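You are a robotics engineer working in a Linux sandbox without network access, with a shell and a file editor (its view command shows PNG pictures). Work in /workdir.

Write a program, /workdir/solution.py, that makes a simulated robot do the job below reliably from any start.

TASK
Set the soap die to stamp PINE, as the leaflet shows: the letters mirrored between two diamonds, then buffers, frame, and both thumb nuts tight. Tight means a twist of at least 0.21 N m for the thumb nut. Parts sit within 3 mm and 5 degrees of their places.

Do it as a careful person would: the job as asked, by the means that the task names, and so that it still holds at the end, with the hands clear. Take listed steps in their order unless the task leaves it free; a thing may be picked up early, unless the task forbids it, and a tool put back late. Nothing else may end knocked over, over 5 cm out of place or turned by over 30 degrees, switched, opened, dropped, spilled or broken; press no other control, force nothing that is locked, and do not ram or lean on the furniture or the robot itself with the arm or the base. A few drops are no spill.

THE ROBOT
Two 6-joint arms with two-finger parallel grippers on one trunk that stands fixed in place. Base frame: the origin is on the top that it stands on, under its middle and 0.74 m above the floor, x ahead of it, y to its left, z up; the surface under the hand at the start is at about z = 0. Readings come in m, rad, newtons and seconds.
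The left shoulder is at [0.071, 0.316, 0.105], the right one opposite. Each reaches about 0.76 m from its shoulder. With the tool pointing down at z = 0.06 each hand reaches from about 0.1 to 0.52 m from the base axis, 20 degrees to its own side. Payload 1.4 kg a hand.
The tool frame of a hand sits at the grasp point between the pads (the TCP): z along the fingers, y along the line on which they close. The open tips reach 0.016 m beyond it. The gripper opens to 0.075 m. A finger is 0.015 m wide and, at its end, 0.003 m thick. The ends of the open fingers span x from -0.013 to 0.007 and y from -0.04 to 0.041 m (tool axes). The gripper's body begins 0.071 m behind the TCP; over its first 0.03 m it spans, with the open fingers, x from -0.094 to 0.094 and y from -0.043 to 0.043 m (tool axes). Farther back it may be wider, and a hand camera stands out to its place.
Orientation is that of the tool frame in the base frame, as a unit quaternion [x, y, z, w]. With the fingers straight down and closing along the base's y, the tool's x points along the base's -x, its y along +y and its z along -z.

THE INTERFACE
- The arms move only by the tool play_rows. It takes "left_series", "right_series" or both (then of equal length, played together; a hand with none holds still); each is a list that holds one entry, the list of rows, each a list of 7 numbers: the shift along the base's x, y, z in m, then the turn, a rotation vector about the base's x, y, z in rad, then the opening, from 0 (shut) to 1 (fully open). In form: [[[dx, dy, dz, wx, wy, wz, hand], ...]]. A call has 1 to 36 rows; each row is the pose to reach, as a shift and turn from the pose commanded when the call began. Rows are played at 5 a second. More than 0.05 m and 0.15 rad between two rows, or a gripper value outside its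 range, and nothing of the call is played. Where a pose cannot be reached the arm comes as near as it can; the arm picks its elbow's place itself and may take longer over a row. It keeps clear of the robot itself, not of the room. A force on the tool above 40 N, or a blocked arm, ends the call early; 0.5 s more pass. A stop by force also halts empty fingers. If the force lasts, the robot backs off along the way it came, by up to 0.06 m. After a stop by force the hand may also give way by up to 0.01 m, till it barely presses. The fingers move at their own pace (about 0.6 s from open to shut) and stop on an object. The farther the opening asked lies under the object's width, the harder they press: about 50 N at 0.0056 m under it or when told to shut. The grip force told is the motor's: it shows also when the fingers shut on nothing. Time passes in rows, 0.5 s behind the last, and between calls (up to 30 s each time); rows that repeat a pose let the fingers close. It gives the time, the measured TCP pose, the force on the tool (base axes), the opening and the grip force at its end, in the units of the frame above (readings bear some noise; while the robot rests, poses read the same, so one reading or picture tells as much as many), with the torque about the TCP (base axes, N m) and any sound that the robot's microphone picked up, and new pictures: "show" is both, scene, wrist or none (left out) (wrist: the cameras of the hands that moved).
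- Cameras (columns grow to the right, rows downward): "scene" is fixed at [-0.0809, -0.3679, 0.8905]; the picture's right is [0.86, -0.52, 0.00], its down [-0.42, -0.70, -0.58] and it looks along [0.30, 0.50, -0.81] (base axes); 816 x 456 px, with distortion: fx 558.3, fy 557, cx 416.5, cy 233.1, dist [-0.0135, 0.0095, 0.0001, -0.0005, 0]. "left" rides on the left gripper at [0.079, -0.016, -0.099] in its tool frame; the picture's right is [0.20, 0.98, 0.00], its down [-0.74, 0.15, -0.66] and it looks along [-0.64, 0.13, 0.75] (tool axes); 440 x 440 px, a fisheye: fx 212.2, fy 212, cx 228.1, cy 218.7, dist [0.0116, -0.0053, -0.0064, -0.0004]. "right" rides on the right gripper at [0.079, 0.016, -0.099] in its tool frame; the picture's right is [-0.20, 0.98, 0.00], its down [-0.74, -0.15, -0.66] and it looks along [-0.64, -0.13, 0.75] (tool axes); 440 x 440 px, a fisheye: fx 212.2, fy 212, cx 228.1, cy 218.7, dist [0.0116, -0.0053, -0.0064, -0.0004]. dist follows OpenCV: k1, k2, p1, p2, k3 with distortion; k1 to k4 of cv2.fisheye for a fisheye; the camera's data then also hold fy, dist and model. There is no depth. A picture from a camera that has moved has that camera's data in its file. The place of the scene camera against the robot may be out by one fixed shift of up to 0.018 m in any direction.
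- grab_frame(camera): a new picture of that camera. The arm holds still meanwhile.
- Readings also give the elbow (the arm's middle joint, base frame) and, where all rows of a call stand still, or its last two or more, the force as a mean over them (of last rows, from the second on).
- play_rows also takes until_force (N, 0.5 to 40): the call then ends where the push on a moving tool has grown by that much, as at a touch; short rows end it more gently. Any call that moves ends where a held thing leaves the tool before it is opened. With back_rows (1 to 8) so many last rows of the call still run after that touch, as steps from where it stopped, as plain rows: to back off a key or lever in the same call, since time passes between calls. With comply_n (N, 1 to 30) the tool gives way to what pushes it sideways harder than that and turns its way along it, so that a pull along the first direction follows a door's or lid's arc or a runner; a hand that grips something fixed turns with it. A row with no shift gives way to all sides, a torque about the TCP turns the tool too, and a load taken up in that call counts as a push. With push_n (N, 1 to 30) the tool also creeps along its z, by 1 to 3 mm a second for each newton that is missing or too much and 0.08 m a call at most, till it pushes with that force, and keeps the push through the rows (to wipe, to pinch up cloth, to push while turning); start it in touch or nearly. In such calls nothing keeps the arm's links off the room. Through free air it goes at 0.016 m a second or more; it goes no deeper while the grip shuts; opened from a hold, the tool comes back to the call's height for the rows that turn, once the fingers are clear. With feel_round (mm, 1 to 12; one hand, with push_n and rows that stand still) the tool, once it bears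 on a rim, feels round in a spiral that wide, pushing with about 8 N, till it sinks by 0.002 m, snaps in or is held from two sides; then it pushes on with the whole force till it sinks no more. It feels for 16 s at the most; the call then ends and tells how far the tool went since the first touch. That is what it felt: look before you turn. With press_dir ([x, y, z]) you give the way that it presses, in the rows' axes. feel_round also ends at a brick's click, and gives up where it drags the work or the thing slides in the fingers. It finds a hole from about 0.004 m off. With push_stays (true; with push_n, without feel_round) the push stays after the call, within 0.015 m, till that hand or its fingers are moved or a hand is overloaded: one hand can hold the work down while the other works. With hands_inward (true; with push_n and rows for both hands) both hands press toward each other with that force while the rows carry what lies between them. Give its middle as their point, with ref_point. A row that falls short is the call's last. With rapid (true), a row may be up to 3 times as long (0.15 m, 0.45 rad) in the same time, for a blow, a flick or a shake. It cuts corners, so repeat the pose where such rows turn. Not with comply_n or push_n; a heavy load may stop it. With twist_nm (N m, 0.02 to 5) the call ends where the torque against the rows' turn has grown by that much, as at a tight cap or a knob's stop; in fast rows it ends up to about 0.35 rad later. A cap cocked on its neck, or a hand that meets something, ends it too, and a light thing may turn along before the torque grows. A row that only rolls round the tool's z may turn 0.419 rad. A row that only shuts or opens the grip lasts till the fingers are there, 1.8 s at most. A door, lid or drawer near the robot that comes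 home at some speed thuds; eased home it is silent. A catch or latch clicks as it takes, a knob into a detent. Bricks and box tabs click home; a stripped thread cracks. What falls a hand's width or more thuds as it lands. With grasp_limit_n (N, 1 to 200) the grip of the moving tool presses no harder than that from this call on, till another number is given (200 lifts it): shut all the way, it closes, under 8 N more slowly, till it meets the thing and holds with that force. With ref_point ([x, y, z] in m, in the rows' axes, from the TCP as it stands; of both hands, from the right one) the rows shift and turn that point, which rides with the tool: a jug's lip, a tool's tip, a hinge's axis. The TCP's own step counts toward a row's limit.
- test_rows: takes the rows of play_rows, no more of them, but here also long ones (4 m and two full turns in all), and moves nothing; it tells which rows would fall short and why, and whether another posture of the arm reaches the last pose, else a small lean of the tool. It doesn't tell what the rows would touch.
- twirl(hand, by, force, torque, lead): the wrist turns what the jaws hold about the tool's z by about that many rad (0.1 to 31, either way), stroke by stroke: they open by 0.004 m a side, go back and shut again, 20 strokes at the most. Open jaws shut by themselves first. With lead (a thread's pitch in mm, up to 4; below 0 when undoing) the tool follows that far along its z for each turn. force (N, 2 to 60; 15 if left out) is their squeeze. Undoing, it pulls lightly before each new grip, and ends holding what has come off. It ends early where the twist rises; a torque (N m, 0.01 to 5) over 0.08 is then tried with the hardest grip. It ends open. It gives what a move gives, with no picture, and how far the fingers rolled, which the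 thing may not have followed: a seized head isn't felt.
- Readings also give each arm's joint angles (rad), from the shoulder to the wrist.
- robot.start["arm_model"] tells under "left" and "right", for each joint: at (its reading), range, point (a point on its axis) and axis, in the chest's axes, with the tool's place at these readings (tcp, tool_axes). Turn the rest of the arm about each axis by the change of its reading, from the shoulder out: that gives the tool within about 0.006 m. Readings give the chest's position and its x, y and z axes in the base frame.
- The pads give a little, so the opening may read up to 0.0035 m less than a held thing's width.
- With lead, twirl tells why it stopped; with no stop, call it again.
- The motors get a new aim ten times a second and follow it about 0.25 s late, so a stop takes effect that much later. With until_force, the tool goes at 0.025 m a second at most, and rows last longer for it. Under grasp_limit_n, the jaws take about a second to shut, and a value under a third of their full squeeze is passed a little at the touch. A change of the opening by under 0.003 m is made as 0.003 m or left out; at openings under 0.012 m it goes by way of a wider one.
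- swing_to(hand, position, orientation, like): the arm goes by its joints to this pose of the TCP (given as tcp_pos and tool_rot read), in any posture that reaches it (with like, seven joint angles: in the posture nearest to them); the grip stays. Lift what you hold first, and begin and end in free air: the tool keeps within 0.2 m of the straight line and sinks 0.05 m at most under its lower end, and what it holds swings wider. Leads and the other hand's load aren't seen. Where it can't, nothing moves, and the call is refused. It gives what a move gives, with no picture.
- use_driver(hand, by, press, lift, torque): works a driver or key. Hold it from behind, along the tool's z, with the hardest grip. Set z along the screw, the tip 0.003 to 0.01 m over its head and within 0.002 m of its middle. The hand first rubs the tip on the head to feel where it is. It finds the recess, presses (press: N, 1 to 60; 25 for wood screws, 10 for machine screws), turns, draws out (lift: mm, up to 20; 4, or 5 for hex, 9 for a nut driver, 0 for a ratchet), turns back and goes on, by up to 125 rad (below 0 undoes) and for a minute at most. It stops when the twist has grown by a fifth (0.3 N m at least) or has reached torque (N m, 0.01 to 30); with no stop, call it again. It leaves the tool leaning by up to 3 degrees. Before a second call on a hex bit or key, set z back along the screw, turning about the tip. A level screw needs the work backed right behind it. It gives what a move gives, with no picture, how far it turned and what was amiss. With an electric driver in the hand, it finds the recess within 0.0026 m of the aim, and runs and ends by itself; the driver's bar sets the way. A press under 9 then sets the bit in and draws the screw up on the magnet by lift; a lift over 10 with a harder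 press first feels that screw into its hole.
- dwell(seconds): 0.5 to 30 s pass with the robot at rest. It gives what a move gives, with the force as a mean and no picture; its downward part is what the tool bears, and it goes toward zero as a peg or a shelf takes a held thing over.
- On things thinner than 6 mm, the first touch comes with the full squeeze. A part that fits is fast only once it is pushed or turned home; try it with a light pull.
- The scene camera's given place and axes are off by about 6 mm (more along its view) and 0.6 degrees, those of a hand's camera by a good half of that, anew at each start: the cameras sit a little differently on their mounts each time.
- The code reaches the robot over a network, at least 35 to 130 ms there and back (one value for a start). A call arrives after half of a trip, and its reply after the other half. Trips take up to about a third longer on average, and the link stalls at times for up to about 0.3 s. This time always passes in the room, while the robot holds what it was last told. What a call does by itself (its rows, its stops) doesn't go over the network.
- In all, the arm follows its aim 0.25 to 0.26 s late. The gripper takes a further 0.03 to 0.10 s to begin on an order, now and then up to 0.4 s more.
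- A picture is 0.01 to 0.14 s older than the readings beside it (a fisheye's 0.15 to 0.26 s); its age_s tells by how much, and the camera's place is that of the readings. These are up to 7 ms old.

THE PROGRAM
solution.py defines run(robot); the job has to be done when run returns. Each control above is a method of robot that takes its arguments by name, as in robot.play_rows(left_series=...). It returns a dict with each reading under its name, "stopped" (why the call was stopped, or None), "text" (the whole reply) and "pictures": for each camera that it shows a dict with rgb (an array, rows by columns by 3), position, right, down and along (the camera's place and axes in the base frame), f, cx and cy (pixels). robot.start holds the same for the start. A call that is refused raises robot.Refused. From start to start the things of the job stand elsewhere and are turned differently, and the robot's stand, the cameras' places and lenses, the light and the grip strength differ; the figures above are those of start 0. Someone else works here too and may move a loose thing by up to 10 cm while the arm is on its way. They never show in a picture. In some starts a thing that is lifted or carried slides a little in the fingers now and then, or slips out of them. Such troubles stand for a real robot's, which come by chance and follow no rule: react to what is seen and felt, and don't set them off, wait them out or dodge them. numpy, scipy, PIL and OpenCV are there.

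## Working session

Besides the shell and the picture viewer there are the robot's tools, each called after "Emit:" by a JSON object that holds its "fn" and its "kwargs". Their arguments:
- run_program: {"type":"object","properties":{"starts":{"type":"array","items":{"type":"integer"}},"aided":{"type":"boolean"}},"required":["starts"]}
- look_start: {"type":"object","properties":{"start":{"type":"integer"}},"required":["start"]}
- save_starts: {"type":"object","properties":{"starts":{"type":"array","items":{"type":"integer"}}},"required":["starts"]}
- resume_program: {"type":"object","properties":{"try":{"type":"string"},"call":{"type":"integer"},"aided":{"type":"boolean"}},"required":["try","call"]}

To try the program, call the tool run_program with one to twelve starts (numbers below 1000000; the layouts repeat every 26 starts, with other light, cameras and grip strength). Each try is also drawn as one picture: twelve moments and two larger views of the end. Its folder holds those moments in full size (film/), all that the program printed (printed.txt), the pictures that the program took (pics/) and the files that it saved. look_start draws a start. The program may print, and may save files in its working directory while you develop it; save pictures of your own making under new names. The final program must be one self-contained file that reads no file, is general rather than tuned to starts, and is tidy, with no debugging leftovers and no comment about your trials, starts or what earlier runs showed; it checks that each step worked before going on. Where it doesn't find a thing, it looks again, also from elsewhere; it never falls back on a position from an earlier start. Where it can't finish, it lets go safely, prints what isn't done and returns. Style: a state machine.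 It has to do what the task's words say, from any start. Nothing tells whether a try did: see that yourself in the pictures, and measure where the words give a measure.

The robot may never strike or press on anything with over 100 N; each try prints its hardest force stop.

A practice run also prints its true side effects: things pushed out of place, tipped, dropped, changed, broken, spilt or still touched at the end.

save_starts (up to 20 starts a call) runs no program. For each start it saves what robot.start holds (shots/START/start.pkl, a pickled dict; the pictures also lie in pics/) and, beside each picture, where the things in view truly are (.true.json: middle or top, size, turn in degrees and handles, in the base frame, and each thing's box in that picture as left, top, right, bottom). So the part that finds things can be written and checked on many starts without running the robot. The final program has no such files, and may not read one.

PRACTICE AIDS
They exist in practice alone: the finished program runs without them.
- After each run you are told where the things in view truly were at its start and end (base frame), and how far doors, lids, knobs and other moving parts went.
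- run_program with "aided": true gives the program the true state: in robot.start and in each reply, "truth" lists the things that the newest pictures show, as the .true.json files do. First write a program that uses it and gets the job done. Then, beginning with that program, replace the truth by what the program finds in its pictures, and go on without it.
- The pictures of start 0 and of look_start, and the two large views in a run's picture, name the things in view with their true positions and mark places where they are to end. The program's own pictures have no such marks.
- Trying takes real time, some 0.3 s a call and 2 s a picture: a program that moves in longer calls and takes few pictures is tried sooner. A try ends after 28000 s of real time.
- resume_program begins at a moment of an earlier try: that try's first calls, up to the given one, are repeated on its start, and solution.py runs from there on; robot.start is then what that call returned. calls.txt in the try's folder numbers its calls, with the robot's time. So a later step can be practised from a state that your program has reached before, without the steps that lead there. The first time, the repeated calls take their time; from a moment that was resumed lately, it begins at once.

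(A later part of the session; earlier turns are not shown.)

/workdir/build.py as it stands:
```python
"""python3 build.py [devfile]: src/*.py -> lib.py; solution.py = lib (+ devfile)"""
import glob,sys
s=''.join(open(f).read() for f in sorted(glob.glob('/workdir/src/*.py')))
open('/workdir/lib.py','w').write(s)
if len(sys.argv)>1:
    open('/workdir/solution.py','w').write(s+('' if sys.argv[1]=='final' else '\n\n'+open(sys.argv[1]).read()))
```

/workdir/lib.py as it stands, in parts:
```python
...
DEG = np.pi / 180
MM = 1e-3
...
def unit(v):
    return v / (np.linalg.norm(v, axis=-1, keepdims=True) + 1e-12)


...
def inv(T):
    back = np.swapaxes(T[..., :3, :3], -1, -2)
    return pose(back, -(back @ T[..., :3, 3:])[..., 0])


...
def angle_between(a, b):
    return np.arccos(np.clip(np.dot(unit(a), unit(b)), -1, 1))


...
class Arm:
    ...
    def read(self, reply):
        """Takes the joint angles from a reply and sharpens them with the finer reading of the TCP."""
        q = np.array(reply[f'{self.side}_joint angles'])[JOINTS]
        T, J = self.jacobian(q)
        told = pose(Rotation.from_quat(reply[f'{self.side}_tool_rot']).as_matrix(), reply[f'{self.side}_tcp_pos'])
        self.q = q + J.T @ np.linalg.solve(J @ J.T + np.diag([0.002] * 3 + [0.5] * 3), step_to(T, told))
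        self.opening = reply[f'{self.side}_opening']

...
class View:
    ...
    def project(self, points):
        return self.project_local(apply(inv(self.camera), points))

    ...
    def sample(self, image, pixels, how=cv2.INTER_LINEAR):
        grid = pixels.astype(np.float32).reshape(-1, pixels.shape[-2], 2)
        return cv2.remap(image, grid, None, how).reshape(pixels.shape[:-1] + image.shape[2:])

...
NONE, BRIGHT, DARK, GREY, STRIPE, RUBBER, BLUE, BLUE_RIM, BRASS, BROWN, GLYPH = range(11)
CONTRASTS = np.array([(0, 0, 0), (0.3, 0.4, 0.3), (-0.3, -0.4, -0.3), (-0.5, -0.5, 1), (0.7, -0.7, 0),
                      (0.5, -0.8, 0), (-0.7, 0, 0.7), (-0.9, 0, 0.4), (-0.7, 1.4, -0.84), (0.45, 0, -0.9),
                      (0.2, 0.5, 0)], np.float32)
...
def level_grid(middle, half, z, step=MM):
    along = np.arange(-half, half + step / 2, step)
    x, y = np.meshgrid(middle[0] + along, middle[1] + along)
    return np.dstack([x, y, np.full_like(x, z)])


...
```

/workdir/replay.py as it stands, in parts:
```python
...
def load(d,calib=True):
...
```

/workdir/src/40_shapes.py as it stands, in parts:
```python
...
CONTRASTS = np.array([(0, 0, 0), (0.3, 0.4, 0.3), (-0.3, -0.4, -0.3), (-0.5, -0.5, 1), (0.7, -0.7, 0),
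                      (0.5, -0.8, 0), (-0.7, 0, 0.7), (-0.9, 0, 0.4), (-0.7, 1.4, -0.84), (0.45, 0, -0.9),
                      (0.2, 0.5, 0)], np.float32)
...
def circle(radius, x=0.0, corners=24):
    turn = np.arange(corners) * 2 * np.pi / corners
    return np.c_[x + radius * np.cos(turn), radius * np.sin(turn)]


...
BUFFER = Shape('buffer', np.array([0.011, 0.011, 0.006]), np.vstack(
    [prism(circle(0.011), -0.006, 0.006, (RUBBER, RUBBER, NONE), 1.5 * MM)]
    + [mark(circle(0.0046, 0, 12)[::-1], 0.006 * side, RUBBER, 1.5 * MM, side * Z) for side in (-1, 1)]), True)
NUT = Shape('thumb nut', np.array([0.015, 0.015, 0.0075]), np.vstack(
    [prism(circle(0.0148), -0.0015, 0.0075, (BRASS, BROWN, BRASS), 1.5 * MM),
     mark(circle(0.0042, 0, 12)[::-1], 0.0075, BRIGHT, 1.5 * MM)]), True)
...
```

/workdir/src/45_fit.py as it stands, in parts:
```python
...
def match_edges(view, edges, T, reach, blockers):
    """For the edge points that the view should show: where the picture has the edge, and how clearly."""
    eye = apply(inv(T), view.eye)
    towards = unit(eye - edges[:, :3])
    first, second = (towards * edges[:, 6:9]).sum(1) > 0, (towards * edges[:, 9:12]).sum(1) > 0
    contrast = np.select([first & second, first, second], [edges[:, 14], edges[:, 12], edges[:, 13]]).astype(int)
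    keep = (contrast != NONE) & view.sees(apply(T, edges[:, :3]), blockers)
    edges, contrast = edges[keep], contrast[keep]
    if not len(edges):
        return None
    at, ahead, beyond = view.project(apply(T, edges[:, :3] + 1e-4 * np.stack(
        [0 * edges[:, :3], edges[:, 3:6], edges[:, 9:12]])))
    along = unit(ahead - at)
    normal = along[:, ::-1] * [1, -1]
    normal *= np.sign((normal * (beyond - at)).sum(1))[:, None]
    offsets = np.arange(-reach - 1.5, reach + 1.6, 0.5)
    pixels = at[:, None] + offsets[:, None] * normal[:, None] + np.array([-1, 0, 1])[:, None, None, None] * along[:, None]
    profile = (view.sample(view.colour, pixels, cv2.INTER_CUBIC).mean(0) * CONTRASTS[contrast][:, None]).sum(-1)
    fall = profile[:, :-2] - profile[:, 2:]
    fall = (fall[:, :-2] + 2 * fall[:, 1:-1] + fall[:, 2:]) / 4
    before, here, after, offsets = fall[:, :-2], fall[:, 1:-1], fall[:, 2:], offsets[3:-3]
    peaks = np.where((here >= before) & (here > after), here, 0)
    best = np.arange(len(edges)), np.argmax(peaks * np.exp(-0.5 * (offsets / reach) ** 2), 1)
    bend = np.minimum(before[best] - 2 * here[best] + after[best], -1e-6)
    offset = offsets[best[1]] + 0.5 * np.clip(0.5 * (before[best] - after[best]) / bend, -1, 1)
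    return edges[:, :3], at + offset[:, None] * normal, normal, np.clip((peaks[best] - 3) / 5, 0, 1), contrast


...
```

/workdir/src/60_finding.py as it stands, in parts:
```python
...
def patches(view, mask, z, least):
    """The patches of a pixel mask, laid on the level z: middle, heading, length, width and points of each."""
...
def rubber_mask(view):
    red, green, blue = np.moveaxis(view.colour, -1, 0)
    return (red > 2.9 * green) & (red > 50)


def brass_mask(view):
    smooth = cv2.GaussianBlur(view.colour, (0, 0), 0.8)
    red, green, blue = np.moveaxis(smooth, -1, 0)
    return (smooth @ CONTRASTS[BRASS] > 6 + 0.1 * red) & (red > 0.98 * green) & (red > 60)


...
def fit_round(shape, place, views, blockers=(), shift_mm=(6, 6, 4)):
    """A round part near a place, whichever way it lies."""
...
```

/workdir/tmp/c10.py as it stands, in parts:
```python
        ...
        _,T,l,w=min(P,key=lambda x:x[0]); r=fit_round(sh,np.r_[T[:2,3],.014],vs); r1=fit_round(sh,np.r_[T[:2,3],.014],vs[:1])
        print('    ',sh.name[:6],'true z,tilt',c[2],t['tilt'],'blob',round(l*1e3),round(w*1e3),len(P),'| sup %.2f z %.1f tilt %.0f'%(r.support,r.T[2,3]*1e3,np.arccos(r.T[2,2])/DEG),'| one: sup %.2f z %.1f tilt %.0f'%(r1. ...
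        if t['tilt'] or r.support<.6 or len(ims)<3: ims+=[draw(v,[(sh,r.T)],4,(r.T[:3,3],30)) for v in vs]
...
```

View /workdir/tmp/s.png

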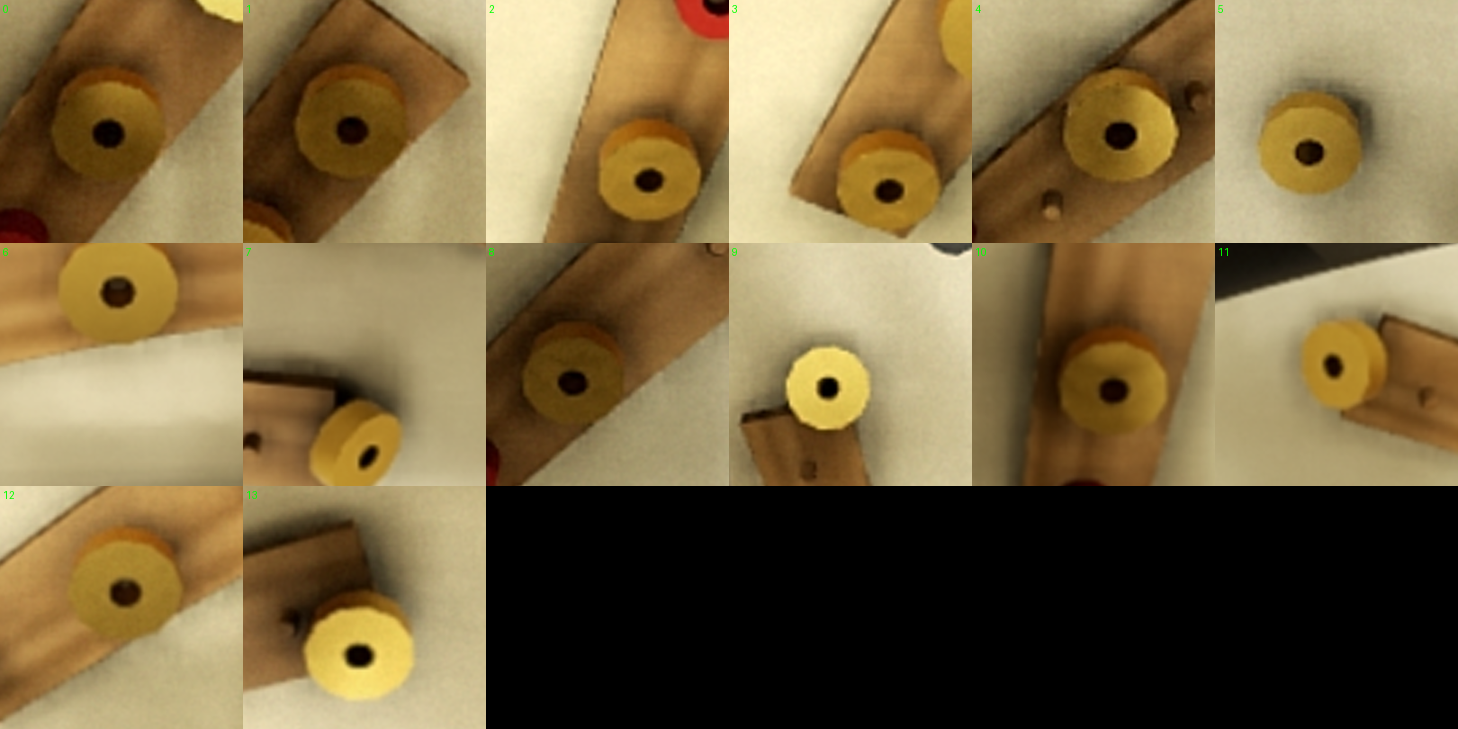

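```bash
cd /workdir && cat > tmp/n2.py <<'E'
from replay import *
D=pickle.load(open('tmp/views.pkl','rb'))
for s,(V,B) in D.items():
    k=0
    for v in V:
        if isinstance(v.tag,tuple) and 'nut' in v.tag[1]:
            k+=1
            if k%2: continue
            p=np.array(v.tag[2]); t=[t for t in v.truth if 'nut' in t['name'] and np.linalg.norm(np.array(t['centre'])-p)<.005]
            if not t or t[0]['tilt']>3: continue
            # hole
            g=level_grid(p,.02,p[2]+.0075); im=cv2.GaussianBlur(v.sample(v.colour,v.project(g))[...,1],(0,0),2)-cv2.GaussianBlur(v.sample(v.colour,v.project(g))[...,1],(0,0),6); c=g[np.unravel_index(im.argmin(),im.shape)]
            away=unit((c-v.eye)*[1,1,0]); side=np.cross(away,Z)
            for d in (away,side):
                pr=v.sample(v.colour,v.project(c+np.arange(8,21)[:,None,None]*MM*d+np.arange(-2,3)[None,:,None]*MM*np.cross(d,Z))).mean(1)
                print(s,pr[2].round(0),pr[-2].round(0),(pr@CONTRASTS[BRASS]).round(0))
E
./py tmp/n2.py
```

```text
0 [96. 63. 10.] [99. 62. 24.] [13. 13. 13. 14. 14. 14.  9.  5.  0. -1. -1. -2. -1.]
0 [87. 57.  6.] [61. 34.  6.] [13. 12. 13. 12. 13. 13. 11.  6.  2. -1. -3. -0. -1.]
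0 [97. 64.  9.] [91. 59. 21.] [14. 13. 14. 16. 15. 15. 13.  9.  5.  0.  1.  0. -1.]
0 [97. 64.  9.] [56. 30.  5.] [13. 14. 14. 16. 15. 13. 10.  5. -1. -1. -2. -2. -1.]
1 [160. 117.  31.] [82. 53. 18.] [26. 26. 26. 24. 23. 18. 13.  8.  4.  2.  2.  1.  1.]
1 [164. 122.  35.] [112.  79.  35.] [26. 27. 27. 27. 27. 27. 26. 20. 13.  4.  2.  3.  3.]
1 [174. 131.  39.] [172. 149.  95.] [27. 28. 28. 28. 28. 27. 26. 24. 18. 13. 10.  9.  9.]
1 [167. 127.  36.] [112.  75.  30.] [30. 30. 29. 30. 28. 26. 19. 10.  4.  2.  2.  1.  2.]
10 [141. 104.  30.] [120.  85.  40.] [23. 23. 22. 23. 22. 22. 19. 12.  6.  1. -1.  1.  2.]
10 [114.  82.  18.] [70. 45. 14.] [18. 18. 19. 19. 18. 18. 17. 14.  6.  1.  0.  2.  2.]
10 [163. 129.  44.] [168. 156. 118.] [29. 30. 29. 28. 27. 25. 21. 11.  4.  2.  3.  3.  2.]
10 [179. 144.  52.] [190. 180. 141.] [33. 34. 33. 32. 33. 33. 25. 12.  4.  0.  0.  0.  0.]
18 [207. 194. 154.] [222. 209. 170.] [-0. -1. -2. -3. -4. -4. -4. -4. -5. -6. -6. -6. -5.]
18 [165. 127.  43.] [160. 122.  41.] [26. 26. 26. 26. 26. 26. 26. 25. 25. 25. 25. 25. 24.]
19 [93. 64. 13.] [91. 62. 26.] [14. 15. 14. 14. 13. 10.  6.  2.  1.  1.  1.  1.  1.]
19 [90. 61. 11.] [61. 36. 10.] [14. 13. 13. 14. 13. 12. 11.  9.  3. -0. -1. -1.  0.]
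4 [113.  78.  17.] [127.  85.  37.] [16. 16. 16. 16. 16. 15. 12.  8.  3. -0. -0. -1. -1.]
4 [98. 66. 11.] [46. 24.  4.] [15. 15. 14. 14. 14. 14. 12.  8. -0. -1. -2. -1. -1.]
8 [149. 113.  37.] [170. 154. 111.] [23. 23. 22. 24. 23. 22. 18. 10.  5.  3.  3.  3.  4.]
8 [162. 126.  42.] [171. 125.  65.] [28. 27. 27. 28. 27. 27. 24. 14.  4.  1.  0.  1.  1.]
8 [248. 225. 115.] [214. 201. 161.] [44. 44. 45. 45. 43. 37. 25. 11.  2. -2. -3. -3. -3.]
8 [218. 187.  78.] [112.  80.  44.] [44. 43. 43. 43. 43. 36. 22.  8. -2. -5. -5. -3. -3.]
```

```bash
cd /workdir && python3 - <<'E'
import re
p='src/45_fit.py'; s=open(p).read()
s=s.replace("""    profile = (view.sample(view.colour, pixels, cv2.INTER_CUBIC).mean(0) * CONTRASTS[contrast][:, None]).sum(-1)
""","""    colours = view.sample(view.colour, pixels, cv2.INTER_CUBIC).mean(0)
    gain = np.clip(100 / (colours.mean((1, 2)) + 1), 1, 2)
    profile = (colours * CONTRASTS[contrast][:, None]).sum(-1) * gain[:, None]
""")
open(p,'w').write(s)
p='src/40_shapes.py'; s=open(p).read()
s=s.replace("(-0.7, 1.4, -0.84)","(-1, 2, -1.2)").replace("circle(0.0046, 0, 12)","circle(0.0043, 0, 12)")
open(p,'w').write(s)
p='src/60_finding.py'; s=open(p).read()
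s=s.replace("> 6 + 0.1 * red) & (red > 0.98 * green) & (red > 60)","> 4 + 0.1 * red) & (red > 0.98 * green) & (red > 50)")
open(p,'w').write(s)
E
python3 build.py; cat > tmp/n3.py <<'E'
from replay import *
import time
D=pickle.load(open('tmp/views.pkl','rb'))
def cands(v,shape):
    m=rubber_mask(v) if shape is BUFFER else brass_mask(v)
    m=cv2.morphologyEx(m.astype(np.uint8),cv2.MORPH_OPEN,np.ones((2,2),np.uint8))>0
    return [(T[:3,3],l,w) for T,l,w,_ in patches(v,m,.019,30) if .014<l<.05 and w>.009]
for s,(V,B) in D.items():
    for v in V:
        if isinstance(v.tag,tuple) and 'nut' in v.tag[1]:
            p=np.array(v.tag[2]); t=[t for t in v.truth if 'nut' in t['name'] and np.linalg.norm(np.array(t['centre'])-p)<.005]
            c=cands(v,NUT)
            if not t or not c: print(s,'none',len(t),len(c)); continue
            q,l,w=min(c,key=lambda x:np.linalg.norm(x[0]-p)); t0=time.time(); r=fit_round(NUT,q*[1,1,0]+.012*Z,[v])
            print(s,len(c),'%.0fx%.0f'%(l*1e3,w*1e3),'tilt',t[0]['tilt'],round(angle_between(r.T[:3,2],Z)/DEG),'z',p[2]*1e3,round(r.T[2,3]*1e3,1),'sup %.2f'%r.support,r.count,'%.1fs'%(time.time()-t0),np.sqrt(np.diag(np.linalg.inv(r.information+np.eye(6)))[:5])*[1e3,1e3,1e3,57,57])
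E
./py tmp/n3.py
```

```text
0 2 29x29 tilt 0 2 z 16.0 14.3 sup 0.81 90 0.0s [0.4  0.89 1.86 2.33 2.4 ]
0 2 29x29 tilt 0 3 z 16.0 16.3 sup 0.77 90 0.1s [0.23 0.92 1.59 1.88 2.22]
0 2 31x30 tilt 0 1 z 16.0 15.5 sup 0.77 90 0.1s [0.79 0.92 2.1  2.19 2.24]
0 2 29x29 tilt 0 1 z 16.0 13.8 sup 0.76 90 0.1s [0.27 1.   1.73 2.13 2.15]
1 2 31x31 tilt 0 1 z 16.0 14.5 sup 0.81 92 0.0s [1.4  0.69 2.22 2.06 2.05]
1 2 32x31 tilt 0 2 z 16.0 14.6 sup 0.75 92 0.1s [1.16 0.97 1.91 1.83 1.97]
1 2 32x31 tilt 0 6 z 16.0 13.8 sup 0.79 88 0.1s [0.76 0.33 1.89 3.1  2.6 ]
1 2 31x31 tilt 0 2 z 16.0 14.9 sup 0.82 90 0.0s [1.57 0.92 2.26 1.92 1.81]
10 2 30x30 tilt 0 4 z 16.0 15.8 sup 0.84 90 0.0s [0.76 0.52 1.83 2.25 2.35]
10 1 34x31 tilt 0 3 z 16.0 13.9 sup 0.67 90 0.1s [0.4  1.03 1.76 2.35 2.62]
10 2 31x28 tilt 0 1 z 8.0 10.6 sup 0.77 92 0.1s [0.8  1.   2.99 2.69 2.54]
10 2 33x28 tilt 0 2 z 8.0 10.9 sup 0.80 92 0.1s [0.19 1.85 3.   2.25 1.85]
18 2 31x31 tilt 0 1 z 16.0 15.1 sup 0.81 90 0.0s [0.26 1.02 1.9  2.13 2.32]
18 2 30x30 tilt 0 0 z 16.0 16.1 sup 0.86 90 0.0s [0.58 0.21 1.39 1.89 1.92]
18 2 29x23 tilt 45 106 z 12.0 10.3 sup 0.69 80 0.1s [ 0.87  0.72  3.    6.32 12.3 ]
18 2 35x24 tilt 45 45 z 12.0 11.7 sup 0.75 94 0.1s [2.24 0.74 3.13 2.32 6.64]
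19 2 28x28 tilt 0 2 z 16.0 14.8 sup 0.79 90 0.1s [1.19 1.18 2.71 2.46 2.45]
19 2 30x28 tilt 0 1 z 16.0 15.2 sup 0.78 90 0.1s [0.45 1.25 2.06 2.25 2.27]
19 1 35x30 tilt 35 41 z 10.0 12.6 sup 0.84 88 0.1s [0.33 1.25 2.22 3.64 6.11]
19 2 36x31 tilt 35 17 z 10.0 12.8 sup 0.82 90 0.1s [1.07 1.27 2.6  4.16 3.5 ]
4 2 31x29 tilt 0 3 z 16.0 15.2 sup 0.79 90 0.1s [0.76 0.99 2.12 2.48 2.32]
4 2 30x29 tilt 0 1 z 16.0 17.1 sup 0.83 90 0.0s [0.41 1.04 1.73 1.89 1.83]
4 2 29x23 tilt 42 95 z 12.0 11.3 sup 0.62 82 0.1s [ 0.8   1.23  3.02  3.67 12.4 ]
4 1 34x28 tilt 42 42 z 12.0 11.9 sup 0.77 92 0.1s [1.48 0.7  2.8  2.27 7.67]
8 2 31x30 tilt 0 3 z 16.0 15.1 sup 0.83 90 0.1s [0.27 1.05 2.07 2.3  2.28]
8 2 30x30 tilt 0 1 z 16.0 15.4 sup 0.88 90 0.0s [0.81 0.28 1.49 1.75 1.85]
8 2 30x30 tilt 0 3 z 16.0 14.8 sup 0.79 92 0.1s [0.81 0.62 1.96 2.06 2.24]
8 2 32x30 tilt 0 2 z 16.0 14.5 sup 0.82 92 0.0s [1.07 0.24 1.62 1.85 2.01]
```

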